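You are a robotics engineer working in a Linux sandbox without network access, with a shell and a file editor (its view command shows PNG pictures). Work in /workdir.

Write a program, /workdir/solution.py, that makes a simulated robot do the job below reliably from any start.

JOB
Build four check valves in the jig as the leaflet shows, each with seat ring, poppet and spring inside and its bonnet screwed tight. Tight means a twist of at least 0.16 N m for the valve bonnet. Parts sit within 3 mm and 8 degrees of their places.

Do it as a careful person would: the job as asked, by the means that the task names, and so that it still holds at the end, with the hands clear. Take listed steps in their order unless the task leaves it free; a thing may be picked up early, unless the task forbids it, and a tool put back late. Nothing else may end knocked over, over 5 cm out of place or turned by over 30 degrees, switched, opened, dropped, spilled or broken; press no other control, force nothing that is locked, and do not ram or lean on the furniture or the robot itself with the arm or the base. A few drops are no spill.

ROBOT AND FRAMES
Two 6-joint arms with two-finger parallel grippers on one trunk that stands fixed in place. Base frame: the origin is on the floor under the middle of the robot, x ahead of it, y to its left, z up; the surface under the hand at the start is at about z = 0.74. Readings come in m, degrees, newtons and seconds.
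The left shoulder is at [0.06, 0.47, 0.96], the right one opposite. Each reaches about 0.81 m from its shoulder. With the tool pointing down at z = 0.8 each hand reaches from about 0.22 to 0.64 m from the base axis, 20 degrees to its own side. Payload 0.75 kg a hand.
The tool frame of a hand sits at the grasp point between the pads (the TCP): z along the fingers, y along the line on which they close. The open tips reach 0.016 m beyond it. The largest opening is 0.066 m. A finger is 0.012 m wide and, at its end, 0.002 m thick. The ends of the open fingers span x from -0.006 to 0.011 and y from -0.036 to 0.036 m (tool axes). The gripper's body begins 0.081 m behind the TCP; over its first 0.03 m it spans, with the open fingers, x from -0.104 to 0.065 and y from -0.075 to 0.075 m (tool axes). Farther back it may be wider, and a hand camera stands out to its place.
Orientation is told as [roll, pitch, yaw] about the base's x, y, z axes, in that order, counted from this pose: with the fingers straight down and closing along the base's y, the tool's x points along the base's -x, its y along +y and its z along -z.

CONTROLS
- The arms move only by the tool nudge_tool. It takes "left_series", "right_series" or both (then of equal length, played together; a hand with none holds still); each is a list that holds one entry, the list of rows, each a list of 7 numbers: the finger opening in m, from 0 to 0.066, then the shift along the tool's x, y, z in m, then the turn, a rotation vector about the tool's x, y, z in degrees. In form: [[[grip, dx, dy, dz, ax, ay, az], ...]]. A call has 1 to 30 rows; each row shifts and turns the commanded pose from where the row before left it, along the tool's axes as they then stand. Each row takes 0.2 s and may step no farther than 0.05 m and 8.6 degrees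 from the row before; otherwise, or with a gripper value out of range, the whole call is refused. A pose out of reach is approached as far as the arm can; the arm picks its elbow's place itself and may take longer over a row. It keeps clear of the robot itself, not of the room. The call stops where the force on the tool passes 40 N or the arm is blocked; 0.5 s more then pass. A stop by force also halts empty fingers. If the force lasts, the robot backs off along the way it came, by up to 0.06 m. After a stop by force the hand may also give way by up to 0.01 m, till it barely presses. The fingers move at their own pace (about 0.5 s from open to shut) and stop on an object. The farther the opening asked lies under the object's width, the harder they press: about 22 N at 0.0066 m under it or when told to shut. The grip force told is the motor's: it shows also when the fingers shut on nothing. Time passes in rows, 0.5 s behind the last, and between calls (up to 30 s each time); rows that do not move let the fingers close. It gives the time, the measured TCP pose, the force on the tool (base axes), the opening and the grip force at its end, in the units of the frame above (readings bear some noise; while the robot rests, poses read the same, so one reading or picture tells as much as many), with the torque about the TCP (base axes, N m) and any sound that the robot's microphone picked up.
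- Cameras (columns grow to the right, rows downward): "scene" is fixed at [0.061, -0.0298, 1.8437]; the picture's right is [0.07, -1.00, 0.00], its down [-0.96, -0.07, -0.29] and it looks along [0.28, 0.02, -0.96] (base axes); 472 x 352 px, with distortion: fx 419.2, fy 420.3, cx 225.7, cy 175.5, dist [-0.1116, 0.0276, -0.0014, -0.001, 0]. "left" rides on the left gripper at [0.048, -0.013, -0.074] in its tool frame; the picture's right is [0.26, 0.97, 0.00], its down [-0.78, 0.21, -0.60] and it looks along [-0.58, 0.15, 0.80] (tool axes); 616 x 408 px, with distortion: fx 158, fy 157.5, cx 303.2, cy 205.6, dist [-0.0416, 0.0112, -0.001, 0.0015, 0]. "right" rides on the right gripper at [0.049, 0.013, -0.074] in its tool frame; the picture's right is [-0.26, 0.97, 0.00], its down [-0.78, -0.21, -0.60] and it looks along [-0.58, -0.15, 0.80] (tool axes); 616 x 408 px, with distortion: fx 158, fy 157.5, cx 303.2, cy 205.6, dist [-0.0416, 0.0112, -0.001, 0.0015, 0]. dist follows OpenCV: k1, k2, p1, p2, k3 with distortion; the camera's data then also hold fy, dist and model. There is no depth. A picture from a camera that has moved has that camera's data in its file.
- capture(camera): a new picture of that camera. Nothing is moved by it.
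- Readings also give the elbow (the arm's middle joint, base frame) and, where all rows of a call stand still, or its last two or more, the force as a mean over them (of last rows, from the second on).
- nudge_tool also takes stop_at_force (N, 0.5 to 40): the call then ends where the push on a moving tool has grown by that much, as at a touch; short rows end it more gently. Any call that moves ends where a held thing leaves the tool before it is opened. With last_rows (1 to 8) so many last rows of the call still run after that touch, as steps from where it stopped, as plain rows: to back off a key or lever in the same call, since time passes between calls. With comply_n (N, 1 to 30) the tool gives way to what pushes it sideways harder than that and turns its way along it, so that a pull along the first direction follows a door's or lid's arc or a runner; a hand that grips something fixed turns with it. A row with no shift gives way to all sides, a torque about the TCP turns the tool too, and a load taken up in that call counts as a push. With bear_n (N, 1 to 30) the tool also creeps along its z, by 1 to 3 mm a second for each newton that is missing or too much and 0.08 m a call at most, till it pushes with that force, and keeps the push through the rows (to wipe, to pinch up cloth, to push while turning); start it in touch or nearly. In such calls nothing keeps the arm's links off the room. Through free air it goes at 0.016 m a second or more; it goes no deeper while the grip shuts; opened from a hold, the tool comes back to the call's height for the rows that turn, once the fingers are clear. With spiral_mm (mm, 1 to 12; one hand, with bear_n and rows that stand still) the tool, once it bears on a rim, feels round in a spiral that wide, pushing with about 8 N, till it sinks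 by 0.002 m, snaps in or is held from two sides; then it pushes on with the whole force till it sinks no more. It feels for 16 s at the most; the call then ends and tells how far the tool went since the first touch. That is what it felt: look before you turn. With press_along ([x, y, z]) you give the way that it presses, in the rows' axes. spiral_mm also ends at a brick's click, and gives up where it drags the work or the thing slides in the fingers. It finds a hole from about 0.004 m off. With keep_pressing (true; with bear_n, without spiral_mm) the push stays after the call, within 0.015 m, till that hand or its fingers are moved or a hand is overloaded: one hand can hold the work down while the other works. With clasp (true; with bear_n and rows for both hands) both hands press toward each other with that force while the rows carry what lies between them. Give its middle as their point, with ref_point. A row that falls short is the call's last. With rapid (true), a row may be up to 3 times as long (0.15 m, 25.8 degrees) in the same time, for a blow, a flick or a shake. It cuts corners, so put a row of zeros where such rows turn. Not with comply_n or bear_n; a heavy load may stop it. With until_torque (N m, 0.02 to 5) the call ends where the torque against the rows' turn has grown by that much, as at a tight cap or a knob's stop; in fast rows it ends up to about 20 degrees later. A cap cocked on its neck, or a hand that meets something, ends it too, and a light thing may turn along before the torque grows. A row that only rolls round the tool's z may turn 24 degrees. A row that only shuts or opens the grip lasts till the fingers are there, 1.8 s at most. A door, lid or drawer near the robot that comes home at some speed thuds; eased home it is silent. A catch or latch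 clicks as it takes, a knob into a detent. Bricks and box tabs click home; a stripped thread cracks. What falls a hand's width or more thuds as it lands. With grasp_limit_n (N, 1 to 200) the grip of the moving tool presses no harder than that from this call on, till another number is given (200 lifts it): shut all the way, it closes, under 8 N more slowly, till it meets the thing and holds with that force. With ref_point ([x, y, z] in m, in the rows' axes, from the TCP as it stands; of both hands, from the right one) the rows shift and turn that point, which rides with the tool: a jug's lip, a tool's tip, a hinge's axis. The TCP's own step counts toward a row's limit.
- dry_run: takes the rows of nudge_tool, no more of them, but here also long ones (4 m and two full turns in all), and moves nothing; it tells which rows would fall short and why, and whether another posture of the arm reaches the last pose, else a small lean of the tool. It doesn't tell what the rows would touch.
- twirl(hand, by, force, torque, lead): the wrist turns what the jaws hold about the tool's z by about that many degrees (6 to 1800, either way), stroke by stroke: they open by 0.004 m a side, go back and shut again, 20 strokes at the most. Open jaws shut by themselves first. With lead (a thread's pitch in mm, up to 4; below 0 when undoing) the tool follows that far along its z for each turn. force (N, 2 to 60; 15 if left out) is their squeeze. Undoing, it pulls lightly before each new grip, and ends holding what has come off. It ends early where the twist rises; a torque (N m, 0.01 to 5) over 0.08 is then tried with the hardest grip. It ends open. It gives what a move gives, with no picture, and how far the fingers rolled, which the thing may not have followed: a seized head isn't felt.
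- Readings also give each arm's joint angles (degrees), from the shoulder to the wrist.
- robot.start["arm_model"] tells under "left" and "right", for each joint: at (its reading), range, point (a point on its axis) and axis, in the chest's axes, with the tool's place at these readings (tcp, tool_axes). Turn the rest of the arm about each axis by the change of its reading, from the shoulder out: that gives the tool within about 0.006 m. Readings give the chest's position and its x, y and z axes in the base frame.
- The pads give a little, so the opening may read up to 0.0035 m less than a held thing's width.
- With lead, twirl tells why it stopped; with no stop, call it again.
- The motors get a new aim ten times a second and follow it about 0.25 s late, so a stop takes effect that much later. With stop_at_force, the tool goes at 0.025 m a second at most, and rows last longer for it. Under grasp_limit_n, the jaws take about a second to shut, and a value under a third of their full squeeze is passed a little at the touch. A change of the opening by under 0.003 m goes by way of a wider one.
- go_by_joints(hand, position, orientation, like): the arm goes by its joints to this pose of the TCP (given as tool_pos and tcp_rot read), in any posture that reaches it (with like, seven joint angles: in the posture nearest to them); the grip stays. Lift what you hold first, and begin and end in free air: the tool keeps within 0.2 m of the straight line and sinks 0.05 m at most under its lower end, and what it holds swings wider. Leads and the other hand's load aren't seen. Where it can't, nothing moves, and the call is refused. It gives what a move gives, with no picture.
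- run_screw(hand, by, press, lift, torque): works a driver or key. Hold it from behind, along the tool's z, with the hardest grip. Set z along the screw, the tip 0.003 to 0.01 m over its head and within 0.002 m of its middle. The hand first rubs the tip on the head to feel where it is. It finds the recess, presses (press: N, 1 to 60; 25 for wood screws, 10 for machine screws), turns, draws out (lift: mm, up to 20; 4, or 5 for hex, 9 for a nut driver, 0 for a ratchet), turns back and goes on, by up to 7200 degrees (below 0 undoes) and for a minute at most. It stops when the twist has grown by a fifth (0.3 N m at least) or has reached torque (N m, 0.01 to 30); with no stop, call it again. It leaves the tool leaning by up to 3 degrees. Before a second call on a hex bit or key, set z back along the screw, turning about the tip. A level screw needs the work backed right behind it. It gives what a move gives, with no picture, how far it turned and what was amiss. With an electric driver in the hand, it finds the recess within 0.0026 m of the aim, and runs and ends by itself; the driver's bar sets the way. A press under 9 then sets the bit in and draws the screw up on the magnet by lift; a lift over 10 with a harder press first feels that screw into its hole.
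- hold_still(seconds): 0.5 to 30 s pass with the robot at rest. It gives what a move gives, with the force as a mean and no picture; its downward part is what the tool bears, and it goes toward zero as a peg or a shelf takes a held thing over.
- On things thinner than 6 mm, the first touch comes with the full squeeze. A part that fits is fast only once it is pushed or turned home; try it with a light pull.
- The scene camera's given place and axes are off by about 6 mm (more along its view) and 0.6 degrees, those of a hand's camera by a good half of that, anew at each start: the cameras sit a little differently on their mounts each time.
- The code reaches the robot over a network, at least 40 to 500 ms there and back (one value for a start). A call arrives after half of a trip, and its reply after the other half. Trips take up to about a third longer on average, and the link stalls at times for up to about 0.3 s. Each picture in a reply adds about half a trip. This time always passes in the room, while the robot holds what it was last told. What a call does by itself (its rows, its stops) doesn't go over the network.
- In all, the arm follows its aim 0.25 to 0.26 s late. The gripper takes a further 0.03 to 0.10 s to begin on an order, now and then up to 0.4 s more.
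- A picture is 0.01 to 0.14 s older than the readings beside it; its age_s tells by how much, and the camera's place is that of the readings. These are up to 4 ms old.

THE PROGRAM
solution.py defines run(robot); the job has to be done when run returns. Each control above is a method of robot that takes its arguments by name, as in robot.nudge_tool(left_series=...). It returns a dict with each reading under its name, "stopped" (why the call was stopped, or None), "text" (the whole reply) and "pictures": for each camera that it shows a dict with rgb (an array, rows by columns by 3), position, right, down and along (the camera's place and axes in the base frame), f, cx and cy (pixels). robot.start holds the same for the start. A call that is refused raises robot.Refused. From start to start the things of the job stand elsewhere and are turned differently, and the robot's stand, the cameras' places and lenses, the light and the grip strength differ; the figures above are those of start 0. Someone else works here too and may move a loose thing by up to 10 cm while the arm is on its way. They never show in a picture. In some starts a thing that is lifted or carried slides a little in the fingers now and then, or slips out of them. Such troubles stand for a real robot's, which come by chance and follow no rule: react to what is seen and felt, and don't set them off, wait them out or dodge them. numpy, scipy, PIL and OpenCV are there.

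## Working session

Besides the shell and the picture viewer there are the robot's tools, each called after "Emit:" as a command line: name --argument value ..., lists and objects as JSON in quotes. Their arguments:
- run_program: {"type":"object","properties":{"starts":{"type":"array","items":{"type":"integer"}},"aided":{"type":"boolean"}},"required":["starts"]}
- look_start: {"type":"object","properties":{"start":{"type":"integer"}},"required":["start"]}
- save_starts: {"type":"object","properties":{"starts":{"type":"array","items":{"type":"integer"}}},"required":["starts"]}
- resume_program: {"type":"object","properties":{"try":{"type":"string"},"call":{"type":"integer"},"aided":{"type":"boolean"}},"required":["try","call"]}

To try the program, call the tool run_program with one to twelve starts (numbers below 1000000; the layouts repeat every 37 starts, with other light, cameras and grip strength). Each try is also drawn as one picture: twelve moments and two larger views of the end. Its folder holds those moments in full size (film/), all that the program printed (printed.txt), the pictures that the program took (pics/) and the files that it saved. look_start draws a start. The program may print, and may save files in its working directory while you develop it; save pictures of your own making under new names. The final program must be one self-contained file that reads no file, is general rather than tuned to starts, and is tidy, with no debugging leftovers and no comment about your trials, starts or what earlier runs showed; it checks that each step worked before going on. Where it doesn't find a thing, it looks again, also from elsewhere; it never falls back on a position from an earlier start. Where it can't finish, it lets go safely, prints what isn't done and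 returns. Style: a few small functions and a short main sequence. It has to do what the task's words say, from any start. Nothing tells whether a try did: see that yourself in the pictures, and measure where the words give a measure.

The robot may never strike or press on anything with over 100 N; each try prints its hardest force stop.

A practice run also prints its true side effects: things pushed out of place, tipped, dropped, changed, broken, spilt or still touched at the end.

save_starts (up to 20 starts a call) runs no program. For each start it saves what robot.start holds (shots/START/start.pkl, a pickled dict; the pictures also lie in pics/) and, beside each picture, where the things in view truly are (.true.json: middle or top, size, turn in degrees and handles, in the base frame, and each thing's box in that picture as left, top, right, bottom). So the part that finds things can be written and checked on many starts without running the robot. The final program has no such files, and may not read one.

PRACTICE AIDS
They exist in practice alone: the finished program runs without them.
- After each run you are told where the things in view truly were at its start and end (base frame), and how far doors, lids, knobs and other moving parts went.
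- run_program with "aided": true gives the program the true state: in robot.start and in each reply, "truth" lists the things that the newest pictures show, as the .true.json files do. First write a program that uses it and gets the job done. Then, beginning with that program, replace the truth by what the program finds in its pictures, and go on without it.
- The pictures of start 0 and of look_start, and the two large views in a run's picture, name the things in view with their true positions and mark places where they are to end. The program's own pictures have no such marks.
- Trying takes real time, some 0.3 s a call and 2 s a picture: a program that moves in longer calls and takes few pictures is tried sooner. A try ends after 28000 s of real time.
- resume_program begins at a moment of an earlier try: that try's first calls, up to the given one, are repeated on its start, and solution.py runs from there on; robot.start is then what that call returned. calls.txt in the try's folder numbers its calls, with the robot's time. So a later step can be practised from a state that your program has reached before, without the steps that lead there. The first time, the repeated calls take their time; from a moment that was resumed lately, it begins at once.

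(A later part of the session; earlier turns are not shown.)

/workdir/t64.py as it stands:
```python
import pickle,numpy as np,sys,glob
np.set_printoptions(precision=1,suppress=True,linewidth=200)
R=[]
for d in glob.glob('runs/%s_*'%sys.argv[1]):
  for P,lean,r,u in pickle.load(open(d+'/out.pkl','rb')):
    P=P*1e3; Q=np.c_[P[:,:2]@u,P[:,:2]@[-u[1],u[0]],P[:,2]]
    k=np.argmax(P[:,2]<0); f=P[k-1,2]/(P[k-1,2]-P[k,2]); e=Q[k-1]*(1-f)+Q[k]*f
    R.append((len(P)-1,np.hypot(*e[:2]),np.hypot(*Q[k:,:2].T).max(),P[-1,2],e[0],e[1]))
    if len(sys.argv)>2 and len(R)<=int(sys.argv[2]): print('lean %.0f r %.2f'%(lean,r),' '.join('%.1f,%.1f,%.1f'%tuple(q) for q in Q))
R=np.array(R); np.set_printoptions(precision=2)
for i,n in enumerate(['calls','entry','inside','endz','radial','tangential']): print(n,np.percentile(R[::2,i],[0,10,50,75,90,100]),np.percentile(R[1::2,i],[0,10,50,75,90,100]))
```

Emit:
run_program --starts '[1,2,3]'

```text
start 1: the program ran to its end; ended at 322 s after 265 calls; force stops 0; side effects: none; picture: runs/034_start1/film.png
truly, at the start (base frame, m): valve body middle [0.359, 0.04, 0.76], turned -26.0 degrees; valve body middle [0.318, -0.038, 0.76], turned 168.0 degrees; valve body middle [0.557, 0.258, 0.764], turned -174.0 degrees; valve body middle [0.596, 0.054, 0.76], turned 1.0 degrees; seat ring middle [0.607, -0.118, 0.744], turned 48.0 degrees; seat ring middle [0.32, -0.391, 0.744], turned -17.0 degrees; seat ring middle [0.412, -0.17, 0.744], turned 170.0 degrees; seat ring middle [0.351, -0.101, 0.744], turned 160.0 degrees; poppet middle [0.668, -0.376, 0.753], turned -111.0 degrees; poppet middle [0.444, -0.477, 0.753], turned 28.0 degrees; poppet middle [0.394, -0.028, 0.753], turned 118.0 degrees; poppet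 middle [0.381, -0.312, 0.757], turned 101.0 degrees; valve spring middle [0.651, -0.303, 0.75], turned -53.0 degrees; valve spring middle [0.361, -0.466, 0.75], turned -158.0 degrees; valve spring middle [0.484, -0.483, 0.75], turned -50.0 degrees; valve spring middle [0.372, -0.366, 0.754], turned -141.0 degrees
truly, at the end (base frame, m): valve body middle [0.359, 0.04, 0.76], turned -26.0 degrees; valve body middle [0.318, -0.038, 0.76], turned 168.0 degrees; valve body middle [0.557, 0.258, 0.764], turned -174.0 degrees; valve body middle [0.596, 0.054, 0.76], turned 1.0 degrees; seat ring middle [0.607, -0.118, 0.744], turned 48.0 degrees; seat ring middle [0.32, -0.391, 0.744], turned -17.0 degrees; seat ring middle [0.412, -0.17, 0.744], turned 170.0 degrees; seat ring middle [0.351, -0.101, 0.744], turned 160.0 degrees; poppet middle [0.668, -0.376, 0.753], turned -111.0 degrees; poppet middle [0.444, -0.477, 0.753], turned 28.0 degrees; poppet middle [0.394, -0.028, 0.753], turned 118.0 degrees; poppet middle [0.381, -0.312, 0.757], turned 101.0 degrees; valve spring middle [0.651, -0.303, 0.75], turned -53.0 degrees; valve spring middle [0.361, -0.466, 0.75], turned -158.0 degrees; valve spring middle [0.484, -0.483, 0.75], turned -50.0 degrees; valve spring middle [0.372, -0.366, 0.754], turned -141.0 degrees

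start 2: the program ran to its end; ended at 302 s after 254 calls; force stops 0; side effects: none; picture: runs/034_start2/film.png
truly, at the start (base frame, m): valve body middle [0.546, 0.066, 0.76], turned -77.0 degrees; valve body middle [0.438, 0.177, 0.764], turned 151.0 degrees; valve body middle [0.317, 0.115, 0.76], turned -1.0 degrees; valve body middle [0.536, 0.192, 0.764], turned 144.0 degrees; seat ring middle [0.652, -0.33, 0.744], turned -168.0 degrees; seat ring middle [0.395, -0.397, 0.744], turned 31.0 degrees; seat ring middle [0.324, 0.043, 0.744], turned 80.0 degrees; seat ring middle [0.596, -0.294, 0.744], turned -154.0 degrees; poppet middle [0.433, -0.341, 0.757], turned -100.0 degrees; poppet middle [0.316, -0.104, 0.753], turned -94.0 degrees; poppet middle [0.533, -0.155, 0.753], turned -58.0 degrees; poppet middle [0.561, -0.075, 0.753], turned -137.0 degrees; valve spring middle [0.391, -0.045, 0.75], turned -175.0 degrees; valve spring middle [0.264, -0.098, 0.75], turned 114.0 degrees; valve spring middle [0.395, -0.167, 0.75], turned -161.0 degrees; valve spring middle [0.412, -0.235, 0.754], turned 84.0 degrees
truly, at the end (base frame, m): valve body middle [0.546, 0.066, 0.76], turned -77.0 degrees; valve body middle [0.438, 0.177, 0.764], turned 151.0 degrees; valve body middle [0.317, 0.115, 0.76], turned -1.0 degrees; valve body middle [0.536, 0.192, 0.764], turned 144.0 degrees; seat ring middle [0.652, -0.33, 0.744], turned -168.0 degrees; seat ring middle [0.395, -0.397, 0.744], turned 31.0 degrees; seat ring middle [0.324, 0.043, 0.744], turned 80.0 degrees; seat ring middle [0.596, -0.294, 0.744], turned -154.0 degrees; poppet middle [0.433, -0.341, 0.757], turned -100.0 degrees; poppet middle [0.316, -0.104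, 0.753], turned -94.0 degrees; poppet middle [0.533, -0.155, 0.753], turned -58.0 degrees; poppet middle [0.561, -0.075, 0.753], turned -137.0 degrees; valve spring middle [0.391, -0.045, 0.75], turned -175.0 degrees; valve spring middle [0.264, -0.098, 0.75], turned 114.0 degrees; valve spring middle [0.395, -0.167, 0.75], turned -161.0 degrees; valve spring middle [0.412, -0.235, 0.754], turned 84.0 degrees

start 3: the program ran to its end; ended at 336 s after 251 calls; force stops 0; side effects: none; picture: runs/034_start3/film.png
truly, at the start (base frame, m): valve body middle [0.412, 0.045, 0.76], turned -1.0 degrees; valve body middle [0.423, -0.046, 0.76], turned 44.0 degrees; valve body middle [0.396, 0.188, 0.76], turned 28.0 degrees; valve body middle [0.76, 0.297, 0.76], turned 93.0 degrees; seat ring middle [0.417, 0.132, 0.744], turned 138.0 degrees; seat ring middle [0.337, -0.064, 0.744], turned 95.0 degrees; seat ring middle [0.311, 0.046, 0.744], turned -68.0 degrees; seat ring middle [0.517, -0.338, 0.744], turned 147.0 degrees; poppet middle [0.365, 0.004, 0.753], turned 132.0 degrees; poppet middle [0.642, -0.382, 0.753], turned -3.0 degrees; poppet middle [0.607, -0.082, 0.753], turned -88.0 degrees; poppet middle [0.421, -0.239, 0.757], turned -125.0 degrees; valve spring middle [0.37, 0.113, 0.75], turned 18.0 degrees; valve spring middle [0.366, -0.248, 0.754], turned -147.0 degrees; valve spring middle [0.615, -0.017, 0.75], turned -150.0 degrees; valve spring middle [0.433, -0.137, 0.754], turned -146.0 degrees
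truly, at the end (base frame, m): valve body middle [0.412, 0.045, 0.76], turned -1.0 degrees; valve body middle [0.423, -0.046, 0.76], turned 44.0 degrees; valve body middle [0.396, 0.188, 0.76], turned 28.0 degrees; valve body middle [0.76, 0.297, 0.76], turned 93.0 degrees; seat ring middle [0.417, 0.132, 0.744], turned 138.0 degrees; seat ring middle [0.337, -0.064, 0.744], turned 95.0 degrees; seat ring middle [0.311, 0.046, 0.744], turned -68.0 degrees; seat ring middle [0.517, -0.338, 0.744], turned 147.0 degrees; poppet middle [0.365, 0.004, 0.753], turned 132.0 degrees; poppet middle [0.642, -0.382, 0.753], turned -3.0 degrees; poppet middle [0.421, -0.239, 0.757], turned -125.0 degrees; valve spring middle [0.37, 0.113, 0.75], turned 18.0 degrees; valve spring middle [0.366, -0.248, 0.754], turned -147.0 degrees; valve spring middle [0.433, -0.137, 0.754], turned -146.0 degrees; valve bonnet middle [0.518, 0.336, 0.767], turned -60.0 degrees; valve bonnet middle [0.319, 0.383, 0.763], turned -114.0 degrees
```

```bash
cd /workdir; python t64.py 034 20
```

```text
lean 39 r 0.59 -2.7,1.0,11.5 -0.9,-0.1,9.0 0.9,-1.2,7.3 -0.2,-1.2,1.8 0.0,0.0,0.4 0.9,0.2,-1.6 1.6,0.1,-2.2 1.6,0.1,-2.2 2.1,0.2,-2.0 2.7,0.3,-2.0 2.5,0.2,-3.7 2.5,0.2,-3.9 2.4,0.1,-4.1 2.4,0.0,-4.2 2.3,-0.2,-4.3
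lean 26 r 0.62 -3.6,-0.4,8.6 -2.3,-0.6,8.9 0.4,0.2,8.0 -0.2,-0.1,3.7 -0.8,0.1,-0.6 0.3,-0.1,-2.3 0.4,0.1,-3.0 0.5,-0.0,-3.1 0.8,-0.4,-3.6 0.9,-0.3,-3.6 0.9,-0.3,-3.6 1.4,-0.4,-3.6 1.2,-0.4,-4.5
lean 21 r 0.57 1.4,-1.3,13.7 0.4,1.0,10.2 0.2,0.6,6.6 -0.0,0.6,2.9 0.0,0.4,2.0 -0.0,0.3,1.5 -1.1,0.4,-5.6
lean 33 r 0.62 -0.6,-0.9,12.8 -1.1,-0.7,12.2 -2.4,-0.9,4.5 -0.7,-0.6,4.5 0.6,0.9,4.1 2.2,0.2,5.1 0.6,0.5,3.7 -1.1,-0.5,2.2 0.1,0.3,2.4 -1.3,-0.1,-2.3 -0.9,0.1,-3.9 -0.8,0.1,-3.9 -0.7,0.1,-5.4
lean 38 r 0.64 -1.8,-0.1,8.8 -0.5,-0.9,6.9 0.9,0.9,5.5 0.1,-0.5,0.8 -0.5,-0.5,-1.4 -0.1,-0.7,-2.5 -0.3,-0.7,-4.0 -0.1,-0.8,-4.1 0.6,-0.9,-3.7 0.4,-0.9,-5.6
lean 40 r 0.62 1.3,2.0,12.6 0.8,1.9,11.4 2.0,1.2,11.7 -0.2,-0.0,7.1 0.2,-0.4,6.0 1.1,0.4,2.5 -0.1,0.4,1.1 -0.1,-0.0,-0.9 -1.0,-0.1,-4.2 -0.9,-0.4,-4.8
lean 31 r 0.57 -0.7,-0.6,16.4 -2.0,0.2,9.8 0.6,-0.0,8.1 0.5,-0.8,3.6 0.4,-0.9,3.4 0.4,0.4,3.3 -0.5,-0.3,2.5 0.4,-0.2,3.1 -1.1,0.1,-2.0 -0.8,0.1,-4.0 -0.4,-0.0,-4.0 -0.6,0.3,-4.9
lean 16 r 0.57 -0.8,-1.0,13.6 -1.3,-0.8,11.5 -0.5,-0.5,7.3 2.4,-0.6,7.2 1.9,-0.2,3.9 0.3,-0.3,1.9 -0.2,-0.6,0.6 0.4,-0.2,0.1 -0.3,-0.4,-2.8 -0.9,-0.4,-5.5
lean 27 r 0.52 1.6,0.2,14.3 -0.7,0.3,8.1 1.5,0.3,7.0 0.7,0.7,4.2 -0.4,0.5,2.0 -0.1,-0.2,2.0 -0.0,-0.1,0.8 -0.0,0.0,-0.5 -0.6,-0.2,-2.0 0.1,-0.2,-4.0 -0.0,-0.2,-4.3 -0.2,-0.3,-5.6
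lean 33 r 0.54 0.1,0.9,14.1 0.7,1.2,13.8 -0.1,0.3,9.8 0.6,-0.1,7.1 1.6,-0.2,3.5 0.0,0.3,1.9 -0.8,0.0,0.0 -0.5,-0.3,-1.0 -0.5,0.0,-2.0 -0.8,0.1,-3.8 -0.7,0.0,-3.8 -0.1,-0.3,-4.9
lean 33 r 0.64 -4.8,-0.9,11.3 0.2,0.4,9.0 0.5,0.4,7.4 1.0,0.4,3.2 0.7,1.5,2.4 0.9,0.1,1.8 1.1,-0.3,1.9 -0.1,0.3,1.4 0.1,-0.1,0.0 0.2,-0.0,-1.6 1.4,0.1,-0.9 1.5,0.1,-1.2 1.4,0.1,-1.6 1.7,0.2,-2.6 1.7,0.1,-3.4 1.6,0.1,-3.7 1.0,0.2,-4.3
lean 37 r 0.69 -2.6,0.4,9.7 -1.0,0.3,11.6 0.9,0.3,10.1 0.5,0.6,6.7 -0.1,-0.6,2.4 1.6,-0.2,2.5 0.0,0.7,1.6 0.6,-0.2,0.1 1.3,-0.4,0.1 1.4,-0.3,-0.7 1.2,-0.4,-1.1 1.2,-0.3,-1.5 0.8,-0.1,-4.5
lean 18 r 0.61 2.6,3.1,15.0 0.6,-0.3,10.2 -1.3,-1.1,6.8 0.2,-0.3,4.6 -1.2,-0.4,-0.9 -0.9,-0.7,-2.0 -0.6,-0.4,-3.3 -0.6,-0.4,-3.5 -1.1,-0.8,-6.9
lean 19 r 0.59 -1.0,-0.0,16.1 -1.4,0.1,14.2 -2.0,0.4,9.3 -0.3,0.2,4.9 0.0,0.0,1.9 1.2,-0.3,0.7 1.3,-0.5,-0.7 2.3,-0.8,-1.2 2.0,-0.8,-3.0 2.2,-0.8,-3.1 2.6,-0.9,-3.7 2.6,-1.0,-3.8 2.6,-1.1,-4.0 3.1,-1.2,-4.1 2.9,-1.1,-5.6
lean 23 r 0.66 -1.2,-0.1,10.4 -0.8,0.1,7.4 1.1,0.1,5.4 0.7,0.3,5.0 0.6,-0.5,3.0 0.0,0.2,2.5 -0.3,-0.1,1.9 0.9,-0.1,0.4 0.8,-0.1,-0.2 0.7,-0.0,-1.1 0.1,0.0,-3.8 0.5,0.2,-5.8
lean 34 r 0.66 0.2,-1.0,15.4 -0.3,-0.2,13.4 -0.3,0.2,11.7 0.1,0.3,9.6 0.2,0.1,6.4 1.4,-0.1,5.9 0.6,-1.5,1.2 1.0,0.0,1.3 -0.5,-0.2,-0.7 -0.9,-0.5,-2.6 -1.7,-0.5,-5.9
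lean 26 r 0.59 -1.3,0.6,16.1 -0.3,0.7,11.2 -0.7,-0.6,7.9 1.5,-0.2,6.1 0.7,-0.3,2.8 -0.6,-1.6,0.6 -1.1,-1.4,-2.1 -0.6,-1.6,-5.1
lean 18 r 0.62 -2.2,-2.6,13.0 -2.4,-2.7,11.1 -2.3,-0.5,4.9 0.7,-0.2,5.8 1.2,-0.1,2.9 0.4,-0.9,2.3 -0.3,0.5,2.4 -0.1,0.4,2.4 0.6,0.4,0.3 1.4,0.2,-1.5 1.3,0.4,-4.1 1.4,0.5,-4.1 2.4,0.3,-3.8 2.4,0.3,-4.1 2.6,0.4,-4.8
lean 36 r 0.58 2.6,2.6,18.3 0.4,-0.9,11.2 0.4,-0.3,7.7 -0.3,-0.3,3.6 -0.9,-0.4,0.7 -1.1,-0.3,-1.8 -1.4,-0.2,-5.6
lean 17 r 0.52 0.7,0.3,15.9 1.6,0.7,15.1 1.0,0.6,13.1 0.8,-0.7,8.6 -0.0,-0.3,4.6 -0.8,-0.2,0.9 -0.4,-0.1,-1.2 0.3,-0.0,-3.8 0.6,-0.0,-4.5
calls [ 6.   6.9  9.5 11.  15.  16. ] [ 7.    8.   11.   12.75 14.2  25.  ]
entry [0.05 0.13 0.55 0.83 1.05 1.73] [0.07 0.19 0.72 0.97 1.28 1.57]
inside [0.21 0.63 1.1  1.45 1.9  2.77] [0.56 0.76 1.27 1.6  2.21 3.33]
endz [-6.91 -5.63 -5.03 -4.57 -4.39 -4.32] [-6.05 -5.64 -4.86 -4.5  -4.36 -3.8 ]
radial [-1.59 -0.85 -0.13  0.19  0.59  0.9 ] [-1.37 -0.77 -0.14  0.5   1.    1.31]
tangential [-1.6  -0.47 -0.09  0.09  0.28  0.68] [-0.9  -0.35 -0.02  0.29  0.53  1.19]
```

```bash
cd /workdir; ls; wc -l src/*; cat mk.sh; cat src/a_*.py src/b_*.py
```

```text
armdev.py
base.py
devlib.py
devlib_old.py
ds.py
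e1.py
e10.py
e11.py
e12.py
e13.py
e14.py
e2.py
e3.py
e4.py
e5.py
e6.py
e7.py
e8.py
e9.py
ed.py
fitbox.py
kin.py
lay12.pkl
lib.py
logwrap.py
logwrap_old.py
mk.sh
o1.txt
o2.txt
pics
plot.py
runs
shots
show.py
solution.py
src
src_old
st015.txt
start0
state.py
sv12.pkl
t1.pkl
t1.py
t10.py
t11.py
t12.py
t13.py
t14.py
t15.py
t16.py
t17.py
t18.py
t19.py
t2.pkl
t2.py
t20.pkl
t20.py
t21.py
t22.py
t23.py
t24.py
t25.py
t26.py
t27.py
t28.py
t29.py
t3.py
t30.py
t31.py
t32.py
t33.py
t34.py
t35.py
t36.py
t37.py
t4.pkl
t4.py
t40.py
t41.py
t42.py
t43.py
t44.py
t45.py
t46.py
t47.py
t48.py
t49.py
t5.py
t50.py
t51.py
t52.py
t53.py
t54.py
t55.py
t56.py
t6.py
t60.py
t61.py
t62.py
t63.py
t64.py
t7.py
t8.py
t9.py
up.py
v
vis.py
x.py
  104 src/a_geometry.py
  123 src/b_view.py
  206 src/c_hand.py
  140 src/d_calibrate.py
  162 src/e_parts.py
  157 src/f_bench.py
  456 src/g_steps.py
 1348 total
#!/bin/bash
# mk.sh [run step]: development build, optionally resuming at a step of an earlier run
cd /workdir; cat src/[a-y]_*.py > solution.py
if [ -n "$1" ]; then python - "$1" "$2" <<'P'
import sys,pickle,base64
L=pickle.load(open(sys.argv[1]+'/log.pkl','rb'))
c=[r['note'] for n,k,r in L if n=='note' and r['note'][:2]==('checkpoint',sys.argv[2])][-1]
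open('solution.py','a').write('\nSTATE=%r\nSKIP=%r\nBASE=%d\n'%(base64.b64encode(c[3]).decode(),c[1],c[2])); print('resume at call',c[2])
P
fi
[ -n "$EXP" ] && cat $EXP >> solution.py
cat logwrap.py >> solution.py
import itertools

import cv2
import numpy as np
from scipy.spatial.transform import Rotation

MM = 1e-3
UP = np.array([0.0, 0.0, 1.0])
TABLE = 0.74
SHOULDER = {"left": np.array([0.06, 0.47, 0.96]), "right": np.array([0.06, -0.47, 0.96])}
UPPER_ARM, ELBOW_BEND, FOREARM, WRIST = np.hypot(0.06, 0.3), np.arctan2(0.06, 0.3), 0.3, 0.1994
FINGERS_DOWN = np.diag([-1.0, 1.0, -1.0])


class Stuck(Exception):
    """A step that could not be done."""


class Mishap(Exception):
    """Something went otherwise than planned, so the step is begun again."""


class Stopped(Mishap):
    """The robot ended a move early."""


# ---------------------------------------------------------------- geometry

def frame(position=(0, 0, 0), turn=(0, 0, 0)):
    """A 4 x 4 pose from a position and a rotation vector."""
    pose = np.eye(4)
    pose[:3, :3], pose[:3, 3] = cv2.Rodrigues(np.array(turn, float))[0], position
    return pose


def vector(pose):
    return np.r_[pose[:3, 3], Rotation.from_matrix(pose[:3, :3]).as_rotvec()]


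def at(pose, points):
    return np.asarray(points) @ pose[:3, :3].T + pose[:3, 3]


inv = np.linalg.inv
norm = np.linalg.norm


def unit(v):
    return v / np.maximum(norm(v, axis=-1, keepdims=True), 1e-12)


def apart_by(a, b):
    """The level distance between two poses."""
    return norm(a[:2, 3] - b[:2, 3])


def between(a, b, metres, degrees, least=1):
    """Poses from a (left out) to b in even steps no longer than given."""
    d = vector(inv(a) @ b)
    n = int(max(least, np.ceil(norm(d[:3]) / metres), np.ceil(np.degrees(norm(d[3:])) / degrees)))
    return [a @ frame(d[:3] * k / n, d[3:] * k / n) for k in range(1, n + 1)]


def box_points(x, y, z, step):
    """A grid of points in a box whose bounds are given in mm."""
    axes = [np.linspace(a, b, 1 + int(np.ceil(abs(b - a) / step))) for a, b in (x, y, z)]
    return np.stack(np.meshgrid(*axes), -1).reshape(-1, 3) * MM


def leaning(position, lean, heading):
    """A tool pose with level closing line whose fingers lean out towards heading (degrees)."""
    pose = frame(position)
    pose[:3, :3] = Rotation.from_euler("yz", [-lean, heading], degrees=True).as_matrix() @ FINGERS_DOWN
    return pose


def forward(side, joints):
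    pose = frame(SHOULDER[side])
    for angle, axis, link in zip(joints, (2, 1, 1, 2, 1, 2), ([0, 0, 0], [0, 0, 0], [0.06, 0, 0.3],
                                                              [0, 0, FOREARM], [0, 0, 0], [0, 0, 0])):
        pose = pose @ frame(link, np.eye(3)[axis] * angle)
    return pose @ frame([0, 0, WRIST])


def inverse(side, pose):
    """The six joint angles, elbow up, that bring the tool to a pose."""
    wrist = pose[:3, 3] - WRIST * pose[:3, 2] - SHOULDER[side]
    out, span, waist = np.hypot(*wrist[:2]), norm(wrist), np.arctan2(wrist[1], wrist[0])
    upper = np.arctan2(out, wrist[2]) - np.arccos(
        np.clip((UPPER_ARM ** 2 + span ** 2 - FOREARM ** 2) / (2 * UPPER_ARM * span), -1, 1))
    fore = np.arctan2(out - UPPER_ARM * np.sin(upper), wrist[2] - UPPER_ARM * np.cos(upper))
    rest = Rotation.from_euler("ZY", [waist, fore]).inv() * Rotation.from_matrix(pose[:3, :3])
    return np.r_[waist, upper - ELBOW_BEND, fore - upper + ELBOW_BEND, rest.as_euler("ZYZ")]


def least_squares(errors, x, spread, prior=0, scale=None, rounds=3):
    """Gauss-Newton with a normal prior; errors beyond scale count less. Gives x and its information."""
    for _ in range(rounds):
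        e = errors(x)
        slope = np.array([(errors(x + d) - e) / 1e-6 for d in np.eye(len(x)) * 1e-6])
        weighted = slope if scale is None else slope / (1 + (e / scale) ** 2)
        information = weighted @ slope.T + np.diag(np.power(spread, -2.0))
        x = x - np.linalg.solve(information, weighted @ e + (x - prior) / np.square(spread))
    return x, information


# ---------------------------------------------------------------- pictures and edge models

class View:
    """A hand camera's picture, the camera's pose, and the pixels that show nothing useful."""

    def __init__(self, picture, pose):
        self.rgb, self.pose = picture["rgb"].astype(np.float32), pose
        self.focal = np.array([picture["f"], picture["fy"]])
        self.centre = np.array([picture["cx"], picture["cy"]])
        self.lens = np.array(picture["dist"], float)
        self.hidden = np.zeros(self.rgb.shape[:2], np.uint8)

    def pixel(self, points, pose=None):
        """Where points show that are given in the world, or in a frame with this pose in the camera's."""
        p = at(inv(self.pose) if pose is None else pose, points)
        x, y = np.moveaxis(np.clip(p[..., :2] / np.maximum(p[..., 2:], MM), -3, 3), -1, 0)
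        (k1, k2, p1, p2), r = self.lens[:4], x * x + y * y
        bend = 1 + k1 * r + k2 * r * r
        return self.centre + self.focal * np.stack([x * bend + 2 * p1 * x * y + p2 * (r + 2 * x * x),
                                                    y * bend + 2 * p2 * x * y + p1 * (r + 2 * y * y)], -1)

    def shows(self, pixels):
        i = np.round(pixels).astype(int)
        inside = np.clip(i, 3, np.array(self.hidden.shape[::-1]) - 4)
        return (i == inside).all(-1) & (self.hidden[inside[..., 1], inside[..., 0]] == 0)

    def hide(self, points, pose=None, margin=2):
        hull = cv2.convexHull(np.round(self.pixel(points, pose)).astype(np.int32))
        cv2.fillConvexPoly(self.hidden, hull, 1)
        cv2.polylines(self.hidden, [hull], True, 1, 2 * margin + 1)

    def normals(self, edges, pose):
        """The pixels of edge points and the outward direction across the edge at each."""
        pixels = self.pixel(edges[:, :3], pose)
        along = unit(self.pixel(edges[:, :3] + 1e-4 * edges[:, 3:6], pose) - pixels)
        outward = self.pixel(edges[:, :3] + 1e-4 * edges[:, 6:9], pose) - pixels
        across = np.c_[along[:, 1], -along[:, 0]]
        return pixels, across * np.where((outward * across).sum(1) < 0, -1, 1)[:, None]


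def sample(image, pixels):
    pixels = pixels.astype(np.float32)
    return cv2.remap(image, pixels[..., 0], pixels[..., 1], cv2.INTER_CUBIC, borderMode=cv2.BORDER_REPLICATE)


def steps_across(image, pixels, across, reach):
    """Offsets up to reach pixels along each direction, and the image's rise (or change of colour) there.

    Steps are placed in linear light, where blur does not shift them, and sized in grey levels."""
    offsets = np.arange(-reach - 1, reach + 1.1, 0.5)
    light = sample(image ** 2.2, pixels[:, None] + across[:, None] * offsets[:, None])
    level = np.maximum(light.mean(1, keepdims=True), 20 ** 2.2)
    rise = (light[:, 2:] - light[:, :-2]) / (2.2 * level ** (1.2 / 2.2))
    return offsets[1:-1], rise if image.ndim == 2 else norm(rise, axis=2)


def nearest_step(offsets, strength):
    """For each line the offset and strength of the strongest step, near ones preferred."""
    before, here, after = strength[:, :-2], strength[:, 1:-1], strength[:, 2:]
    peaks = here * (here >= before) * (here >= after)
    k = np.arange(len(here)), np.argmax(peaks * np.exp(-(offsets[1:-1] / offsets[-2]) ** 2), 1)
    fine = (before[k] - after[k]) / np.minimum(before[k] - 2 * here[k] + after[k], -1e-6)
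    return offsets[1:-1][k[1]] + np.clip(fine / 4, -0.25, 0.25), peaks[k]


def line(a, b, outward, count):
    """Edge points (place, direction, outward side) on a straight edge given in mm."""
    a, b = np.array(a) * MM, np.array(b) * MM
    return np.c_[np.linspace(a, b, count), np.tile(np.r_[unit(b - a), outward], (count, 1))]


class Shape:
    """A solid of round (48-sided) and six-sided pieces; each is a loop of (radius, height) in mm."""

    def __init__(self, *pieces):
        self.edges = np.vstack([self.edges_of(sides, np.array(loop) * MM) for sides, loop in pieces])
        self.points = self.edges[:, :3]
        self.sections = []
        for sides, loop in pieces:
            section = np.zeros((260, 160), np.uint8)
            cv2.fillPoly(section, [np.round(np.array(loop) * 64).astype(np.int32)], 1, shift=4)
            self.sections.append((sides, cv2.erode(section, np.ones((3, 3))) > 0))

    @staticmethod
    def edges_of(sides, loop):
        """Rows of place, direction, the two faces' normals and kind (0 smooth, 1 ridge, 2 groove)."""
        angle = np.arange(sides) * 2 * np.pi / sides
        out, round_ = np.c_[np.cos(angle), np.sin(angle), 0 * angle], np.c_[-np.sin(angle), np.cos(angle), 0 * angle]
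        half, run = np.tan(np.pi / sides), np.roll(loop, -1, 0) - loop
        faces = [dz * out - dr * UP for dr, dz in unit(run)]
        rows = []
        for j, (r, z) in enumerate(loop):
            ridge = run[j - 1, 0] * run[j, 1] > run[j - 1, 1] * run[j, 0]
            for f in (np.linspace(-0.8, 0.8, 8) if sides == 6 else [0]) if r else []:
                rows.append(np.c_[r * (out + f * half * round_) + z * UP, round_, faces[j - 1], faces[j],
                                  np.full(sides, 1 if ridge else 2)])
            count = int(run[j, 1] / (1.3 * MM))
            for f in (np.arange(count) + 0.5) / max(count, 1):
                corner, (r1, z1) = out + half * round_, loop[j] + f * run[j]
                rows.append(np.c_[r1 * corner + z1 * UP, unit(run[j, 0] * corner + run[j, 1] * UP), faces[j],
                                  np.roll(faces[j], -1, 0), np.full(sides, sides == 6)])
        return np.vstack(rows)

    def blocks(self, points, direction):
        """Which rays from these points along these directions run into the solid."""
        p = points[:, None] + unit(direction)[:, None] * (np.arange(1, 60, 1.3) * MM)[:, None]
        x, y, row = np.abs(p[..., 0]), np.abs(p[..., 1]), np.clip(p[..., 2] * 4000 + 0.5, -1, 259).astype(int)
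        hit = np.zeros(len(points), bool)
        for sides, section in self.sections:
            radius = np.maximum(x, 0.5 * x + 0.866 * y) if sides == 6 else np.hypot(x, y)
            hit |= (section[row, np.minimum(radius * 4000 + 0.5, 159).astype(int)] & (p[..., 2] > 0)).any(1)
        return hit

    def seen_from(self, eye):
        """The edges in sight (place, direction, outward side), and which of them lie on the outline."""
        e = self.edges
        first, second = (((eye - e[:, :3]) * e[:, k:k + 3]).sum(1) > 0 for k in (6, 9))
        keep = np.where(first ^ second, e[:, 12] < 2, first & (e[:, 12] > 0))
        keep[keep] = ~self.blocks(e[keep, :3], eye - e[keep, :3])
        e, rim = e[keep], (first ^ second)[keep]
        return np.c_[e[:, :6], e[:, 6:9] + e[:, 9:12]], rim & ~self.blocks(e[:, :3], e[:, :3] - eye)
```

```bash
cd /workdir; cat src/c_*.py src/d_*.py
```

```text
# ---------------------------------------------------------------- the arms

OPEN = 0.066
FINGER_EDGES = np.vstack([line((-2, 0.4, 13), (-23.4, 6.3, -46), (-1, 0, 0), 30),
                          line((0, 0.1, 16), (7, 0.1, 16), (0, 0, 1), 6),
                          line((9.2, 3.9, 13), (18, 22.2, -30), (1, 1, 0), 26),
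                          line((8.6, 4.9, -32), (10.3, 5.8, -41), (-1, 0, 0), 5),
                          line((11, 7.2, -54.8), (17, 7.2, -54.8), (0, 0, 1), 6)])
FINGER_BLOCKS = np.array([[(-1, 0, 16), (8.5, 0, 16), (-1, 2.6, 16), (8.6, 2.6, 16),
                           (-25, 6.5, -50), (-25, 30, -50), (20, 6, -42), (20.5, 27.5, -42)],
                          [(20, 6, -41), (20, 31, -41), (28, 7, -48), (28, 34, -48),
                           (-26, 7, -53), (-20, 8, -80), (30, 7, -75), (30, 45, -75)]]) * MM
TIP = np.array([5.5, 0, 16]) * MM
JOINT_FRICTION = np.radians([0.16, 1.2, 0.33, 0.1, 0.11, 0.1])
JOINT_SAG = np.radians([0, -1.5, -0.4, 0, 0, 0])
JOINT_SLACK = np.radians([0.05, 0.1, 0.2, 0.25, 0.25, 0.3])


def both_fingers(points, opening):
    """Rows that start with a point on one finger, for both fingers at this opening."""
    moved = points + np.eye(points.shape[-1])[1] * opening / 2
    return np.concatenate([moved, moved * np.resize([1, -1, 1], points.shape[-1])])


class Hand:
    """One arm. Its poses are true ones: the readings corrected by what its camera has seen."""

    def __init__(self, robot, side):
        self.robot, self.side, self.sign = robot, side, 1 if side == "left" else -1
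        self.reading, self.grip = robot.start, OPEN
        self.aim = self.read_pose()
        self.told_mount = inv(self.aim) @ self.camera_pose(robot.start["pictures"][side])
        self.mount = frame([0.049, -0.013 * self.sign, -0.074])
        self.mount[:3, :3] = self.told_mount[:3, :3]
        self.bend, self.offset = np.zeros(9), np.eye(4)
        self.load, self.origin, self.adrift = None, None, False
        self.trim, self.posture = np.zeros(6), self.read("joint angles").tolist()

    @staticmethod
    def camera_pose(picture):
        pose = frame(picture["position"])
        pose[:3, :3] = Rotation.from_matrix(np.c_[picture["right"], picture["down"], picture["along"]]).as_matrix()
        return pose

    def read(self, name):
        return np.array(self.reading[f"{self.side}_{name}"])

    def read_pose(self):
        pose = frame(self.read("tool_pos"))
        pose[:3, :3] = Rotation.from_euler("xyz", self.read("tcp_rot"), degrees=True).as_matrix() @ FINGERS_DOWN
        return pose

    def model(self, joints, bend):
        """The tool's pose at these joint readings, given the joints' offsets and the shoulder's."""
        return self.offset @ frame(bend[6:]) @ forward(self.side, joints + bend[:6])

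    def joints_for(self, pose):
        return inverse(self.side, frame(-self.bend[6:]) @ inv(self.offset) @ pose) - self.bend[:6]

    def aim_for(self, joints, sliding=0):
        """The pose to command for these joint angles: it leads them by their sag and, as they slide, by their friction."""
        lead = JOINT_SAG + sliding * JOINT_FRICTION
        lead[1] *= norm((at(forward(self.side, joints), -0.1 * UP) - SHOULDER[self.side])[:2]) / 0.5
        return forward(self.side, joints + lead + self.trim)

    def reaches(self, pose, spare=1.0):
        """Whether the arm gets there with its elbow and wrist well bent; plans keep some room to spare."""
        if norm(pose[:3, 3] - WRIST * pose[:3, 2] - SHOULDER[self.side] - self.bend[6:]) > 0.596 - 0.008 * spare:
            return False
        joints = np.degrees(self.joints_for(pose))
        return (joints[1] < 68.5 - 2 * spare and abs(joints[3]) < 120 - 25 * spare
                and 8 + 7 * spare < joints[4] < 112 - 12 * spare and abs(joints[5]) < 165 - 10 * spare)

    @property
    def joints(self):
        return inverse(self.side, self.read_pose())

    @property
    def pose(self):
        return self.model(self.joints, self.bend)

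    def look(self):
        picture = self.robot.capture(camera=self.side)["pictures"][self.side]
        joints = inverse(self.side, self.camera_pose(picture) @ inv(self.told_mount))
        view = View(picture, self.model(joints, self.bend) @ self.mount)
        view.joints, view.opening = joints, float(self.read("gripper_width"))
        self.hide_fingers(view)
        return view

    def hide_fingers(self, view):
        view.hidden[:] = 0
        view.hidden[340:] = 1
        for block in both_fingers(FINGER_BLOCKS, view.opening):
            view.hide(block, inv(self.mount))

    def send(self, aims, rests=0, **options):
        """Step the commanded pose through these aims, then rest for some rows."""
        rows = []
        for aim in aims:
            for pose in between(self.aim, aim, 0.048, 8.4):
                step = vector(inv(self.aim) @ pose)
                shift, turn = step[:3].round(4), np.degrees(step[3:]).round(2)
                rows.append([self.grip, *shift.tolist(), *turn.tolist()])
                self.aim = self.aim @ frame(shift, np.radians(turn))
        rows += [[self.grip, 0, 0, 0, 0, 0, 0]] * rests
        for k in range(0, len(rows), 30):
            self.reading = self.robot.nudge_tool(**{f"{self.side}_series": [rows[k:k + 30]]}, **options)
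            if self.reading["stopped"]:
                self.aim, self.adrift = self.read_pose(), True
                raise Stopped(self.reading["stopped"])

    def jump(self, pose):
        """Go by the joints through free air, which also tells the commanded pose exactly."""
        self.trim, self.adrift = np.zeros(6), False
        self.aim = self.aim_for(self.joints_for(pose))
        angles = Rotation.from_matrix(self.aim[:3, :3] @ FINGERS_DOWN).as_euler("xyz", degrees=True)
        try:
            self.reading = self.robot.go_by_joints(hand=self.side, position=self.aim[:3, 3].tolist(),
                                                   orientation=angles.tolist(), like=self.posture)
        except self.robot.Refused:
            self.aim = self.aim_for(self.joints)

    def rise(self, height):
        """Go straight up. After a stop only plain steps are safe, until a jump has told the commanded pose anew."""
        if self.adrift:
            self.send(between(self.aim, frame(max(height, 0.06) * UP) @ self.aim, 0.012, 6))
            self.jump(self.pose)
        else:
            self.steer([self.joints_for(pose) for pose in between(self.pose, frame(height * UP) @ self.pose, 0.008, 6)])

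    def steer(self, way, learn=0.5, rests=0, boldness=1, sinking=False, **options):
        """Go through these joint angles, and learn from what is missed at the end."""
        joints, sliding, aims = self.joints, 0, []
        for wanted in way:
            joints, sliding = wanted, np.clip(sliding + (wanted - joints) / JOINT_SLACK, -1, 1)
            sliding[1] = 1 if sinking else sliding[1]
            aims.append(self.aim_for(joints, boldness * sliding))
        self.send(between(self.aim, aims[0], 0.048, 8.4, 4) + aims[1:], rests, **options)
        if np.abs(joints - self.joints).max() > np.radians(12):
            self.aim, self.adrift = self.read_pose(), True
            raise Mishap(f"the {self.side} arm did not get where it was sent")
        self.trim = np.clip(self.trim + learn * np.clip(joints - self.joints, -0.02, 0.02), -0.03, 0.03)

    def move(self, *goals, pace=0.02, **options):
        """Go straight from goal to goal."""
        if not all(self.reaches(goal, 0) for goal in goals):
            raise Mishap(f"the way is out of the {self.side} arm's reach")
        poses = [pose for a, b in zip((self.pose, *goals), goals) for pose in between(a, b, pace, 6)]
        self.steer([self.joints_for(pose) for pose in poses], **options)

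    def settle(self, goal, level=0.7 * MM, height=1.5 * MM, tries=8):
        """Move until the fingertips are that near to where the goal puts them."""
        for attempt in range(tries):
            self.move(goal, learn=0.3, boldness=1 - 0.03 * attempt)
            miss = at(self.pose, TIP) - at(goal, TIP)
            if norm(miss[:2]) < level and abs(miss[2]) < height:
                return True
        return False

    def step(self, drop, shift=None):
        """Go down by the shoulder, and shift the fingertips by the wrist; the stiff elbow and waist keep still.

        The wrist heeds a small turn only along with a larger one, so the tool then rolls to and fro."""
        wrist = at(self.aim, -WRIST * UP)
        arm = wrist - SHOULDER[self.side]
        aim = frame(drop * np.r_[arm[:2] * arm[2] / (arm[:2] @ arm[:2]), -1]) @ self.aim
        if shift is None:
            return self.send([aim])
        lever = at(self.aim, TIP) - wrist
        turn = np.cross(lever, np.r_[shift, -shift @ lever[:2] / lever[2]]) / (lever @ lever)
        aim = frame(wrist, turn) @ frame(-wrist) @ aim
        self.send([aim @ frame(turn=np.radians(3) * UP), aim])

    def sink(self, point, target, gate, level=0.45 * MM):
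        """Lower a point of the tool to a target by small steps, until it is there or rests on something.

        Above the height of the gate nothing is in its way; there it waits until it is over the target."""
        owed = stalls = 0
        if self.settled:
            joints = inverse(self.side, self.aim)
            joints[[0, 2]] = inverse(self.side, self.aim_for(self.joints))[[0, 2]]
            self.aim_ = forward(self.side, joints); self.send([self.aim_])
        for _ in range(24):
            here = at(self.pose, point)
            miss = target - here
            waiting = here[2] > gate and norm(miss[:2]) > level
            if stalls == 4 or miss[2] > -0.7 * MM and not waiting:
                break
            drop = np.clip(here[2] - gate - 2.5 * MM if waiting else -miss[2], 0, 3 * MM)
            drop = max(0, drop + stalls * MM - owed)
            self.step(drop, 0.8 * miss[:2] if waiting else None)
            fallen = here[2] - at(self.pose, point)[2]
            clear = here[2] - fallen > gate
            owed = 0 if clear else max(0, owed + drop - fallen)
            stalls = 0 if clear or fallen > 0.5 * MM else stalls + 1

    def wiggle(self, radius):
        """Go once round a small level circle, keeping up the downward push."""
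        angles = np.linspace(0, 2.5 * np.pi, 11)
        self.send([frame(radius * np.array([np.cos(a), np.sin(a), 0])) @ self.aim for a in angles] + [self.aim])

    def set_grip(self, opening, **options):
        self.grip = float(opening)
        self.send([], 3, **options)


# ---------------------------------------------------------------- the jig, and calibration by it

PLATE = TABLE + 12 * MM
NEST = Shape((6, [(25.05, 0), (25.05, 10.4), (16.55, 10.4), (16.55, 0)]))
NESTS = np.outer([-1.5, -0.5, 0.5, 1.5], [64 * MM, 0, 0])
PLATE_EDGES = np.vstack([line((-128, 49.1 * s, 0), (128, 49.1 * s, 0), (0, -s, 0), 45) for s in (-1, 1)]
                        + [line((133.8 * s, -45, 0), (133.8 * s, 45, 0), (-s, 0, 0), 16) for s in (-1, 1)])


def follow(view, image, edges_at, pose_of, spread, reaches, least):
    """Fit x so that edges, placed in the camera's frame by pose_of(x), lie on rises of the image.

    Gives x, its information and the share of the edge points that found their rise."""
    x = np.zeros(len(spread))
    for reach in reaches:
        edges = edges_at(pose_of(x))
        if len(edges) < 20:
            return x, np.diag(np.power(spread, -2.0)), 0
        pixels, across = view.normals(edges, pose_of(x))
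        offset, rise = nearest_step(*steps_across(image, pixels, across, reach))
        weight, found = np.clip(rise / least - 0.5, 0, 1) * 3 / reach, pixels + across * offset[:, None]

        def errors(y):
            return weight * ((view.pixel(edges[:, :3], pose_of(y)) - found) * across).sum(1)
        x, information = least_squares(errors, x, spread, scale=0.6)
    return x, information, np.mean((weight > 0) & (np.abs(errors(x)) < 0.6 * weight))


def calibrate_mount(hand, views):
    """Find where the camera sits on the gripper from the outline of the open, dark fingers."""
    edges, mount = both_fingers(FINGER_EDGES, views[0].opening), hand.mount
    brightest = np.max([view.rgb.max(2) for view in views], 0)
    x, _, share = follow(views[0], np.sqrt(brightest), lambda pose: edges,
                         lambda x: inv(frame(x[:3]) @ mount @ frame(turn=x[3:])),
                         [4 * MM] * 3 + [0.006] * 3, (14, 10, 6, 4, 2, 2), 0.7)
    hand.mount = frame(x[:3]) @ mount @ frame(turn=x[3:])
    return share


def jig_edges(view, pose):
    """The edges between the dark nests, the bright plate and the table that this view shows."""
    eye, edges = inv(pose)[:3, 3], [PLATE_EDGES]
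    for nest in NESTS:
        seen, outline = NEST.seen_from(eye - nest)
        edges.append(seen[outline] + np.r_[nest, np.zeros(6)])
    edges = np.vstack(edges)
    return edges[view.shows(view.pixel(edges[:, :3], pose)) & (at(pose, edges[:, :3])[:, 2] > 0.02)]


def track_jig(view, pose, reaches=(4, 2, 1.5), spread=(3 * MM, 0.01)):
    """The jig's pose in the camera's frame, refined from a guess, with information and share found."""
    x, information, share = follow(view, view.rgb[..., 0], lambda p: jig_edges(view, p),
                                   lambda x: frame(x[:3], x[3:]) @ pose, np.repeat(spread, 3), reaches, 12)
    return frame(x[:3], x[3:]) @ pose, information, share


def find_jig(view):
    """Look for four dark rings in a row; give the jig's pose in the camera's frame, or None."""
    grid = np.stack(np.meshgrid(np.arange(0.33, 0.7, 2 * MM), np.arange(-0.36, 0.32, 2 * MM), PLATE + 5 * MM), -1)[:, :, 0]
    radius = np.hypot(*np.mgrid[-17:18, -17:18]) * 2
    likeness = cv2.matchTemplate(sample(view.rgb[..., 0], view.pixel(grid)),
                                 np.float32(np.abs(radius - 22) > 6.5), cv2.TM_CCOEFF_NORMED)
    peaks = (likeness == cv2.dilate(likeness, np.ones((15, 15)))) & (likeness > 0.3)
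    rings, score, best = grid[17:-17, 17:-17][peaks], likeness[peaks], (0, None)
    for a in rings:
        for b in rings[(np.abs(rings - a - [0, 0.192, 0]) < 0.04).all(1)]:
            gaps = norm(np.linspace(a, b, 4)[:, None] - rings, axis=2)
            if gaps.min(1).max() < 7 * MM:
                best = max(best, (score[gaps.argmin(1)].sum(), rings[gaps.argmin(1)]), key=lambda c: c[0])
    if best[1] is None:
        return None
    guess = inv(view.pose) @ frame(np.r_[best[1].mean(0)[:2], PLATE], [0, 0, np.pi / 2])
    x, _ = least_squares(lambda x: (view.pixel(NESTS + 5 * MM * UP, frame(x[:3], x[3:]) @ guess)
                                    - view.pixel(best[1])).ravel(), np.zeros(6), [0.02] * 3 + [0.07] * 3)
    pose, _, share = track_jig(view, frame(x[:3], x[3:]) @ guess, (8, 8, 5, 3, 2, 1.5), (0.02, 0.1))
    return pose if share > 0.6 else None


def bearing(hand, point):
    """The direction from a hand's shoulder to a point, in degrees."""
    dx, dy = (point - SHOULDER[hand.side])[:2]
    return np.degrees(np.arctan2(dy, dx))


def tips_at(point, lean, heading):
    return leaning(point, lean, heading) @ frame(-TIP)


def fit_arms(sightings, jig):
    """Fit each arm's bends, and the jig's place, to where the cameras saw the jig."""
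    hands = list(dict.fromkeys(hand for hand, *_ in sightings))

    def jig_pose(x):
        return frame([x[0], x[1], PLATE], x[2] * UP)

    def errors(x):
        bends = dict(zip(hands, x[3:].reshape(-1, 9)))
        return np.concatenate([weight @ vector(inv(hand.model(joints, bends[hand]) @ hand.mount) @ jig_pose(x) @ inv(seen))
                               for hand, joints, seen, weight in sightings])
    x, _ = least_squares(errors, np.r_[jig[:2, 3], vector(jig)[5], np.concatenate([h.bend for h in hands])],
                         np.r_[1e3, 1e3, 1e3, np.tile([0.02, 0.02, 0.03, 0.05, 0.05, 0.05, 2 * MM, 2 * MM, 3 * MM], len(hands))],
                         scale=3)
    for hand, bend in zip(hands, x[3:].reshape(-1, 9)):
        hand.bend = bend
    return jig_pose(x)


def sighting(hand, view, guess, reaches=(8, 5, 3, 2, 1.5)):
    seen, information, share = track_jig(view, guess, reaches, (8 * MM, 0.03))
    spread = inv(information) + np.diag(np.repeat([0.7 * MM, 0.004], 3)) ** 2
    return [(hand, view.joints, seen, np.linalg.cholesky(inv(spread)).T)] if share > 0.55 else []


def calibrate(hand, sightings):
    """Find the jig with this hand's camera and view it from several postures. Gives the jig's pose."""
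    s, views = hand.sign, []
    for x, y, lean in ((0.42, 0.07, 35), (0.47, 0.12, 40), (0.38, 0.02, 30), (0.4, 0.16, 45)):
        hand.move(tips_at([x, y * s, 0.93], lean, -25 * s), rests=1)
        views.append(hand.look())
        seen = find_jig(views[-1])
        if seen is not None:
            break
    else:
        raise Mishap("the jig is not to be seen")
    sightings += sighting(hand, views[-1], seen)
    jig = fit_arms(sightings, views[-1].pose @ seen)
    for back, side, height, lean, heading in ((0.05, 0.06, 0.15, 30, -45), (0.02, 0.1, 0.14, 32, -75), (0.04, 0.05, 0.12, 35, -15),
                                              (0.15, 0.2, 0.15, 45, -25), (0.06, 0.16, 0.13, 25, -40), (0.03, 0.07, 0.11, 30, -45)):
        pose = tips_at(jig[:3, 3] + [-back, side * s, height], lean, heading * s)
        while not hand.reaches(pose, 0.3):
            pose = frame([-0.01, 0.01 * s, 0]) @ pose
        hand.move(pose, rests=1)
        views.append(hand.look())
        sightings += sighting(hand, views[-1], inv(views[-1].pose) @ jig)
        jig = fit_arms(sightings, jig)
    if calibrate_mount(hand, views) < 0.5 or sum(h is hand for h, *_ in sightings) < 4:
        raise Mishap(f"the {hand.side} camera could not be calibrated")
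    return fit_arms(sightings, jig)
```

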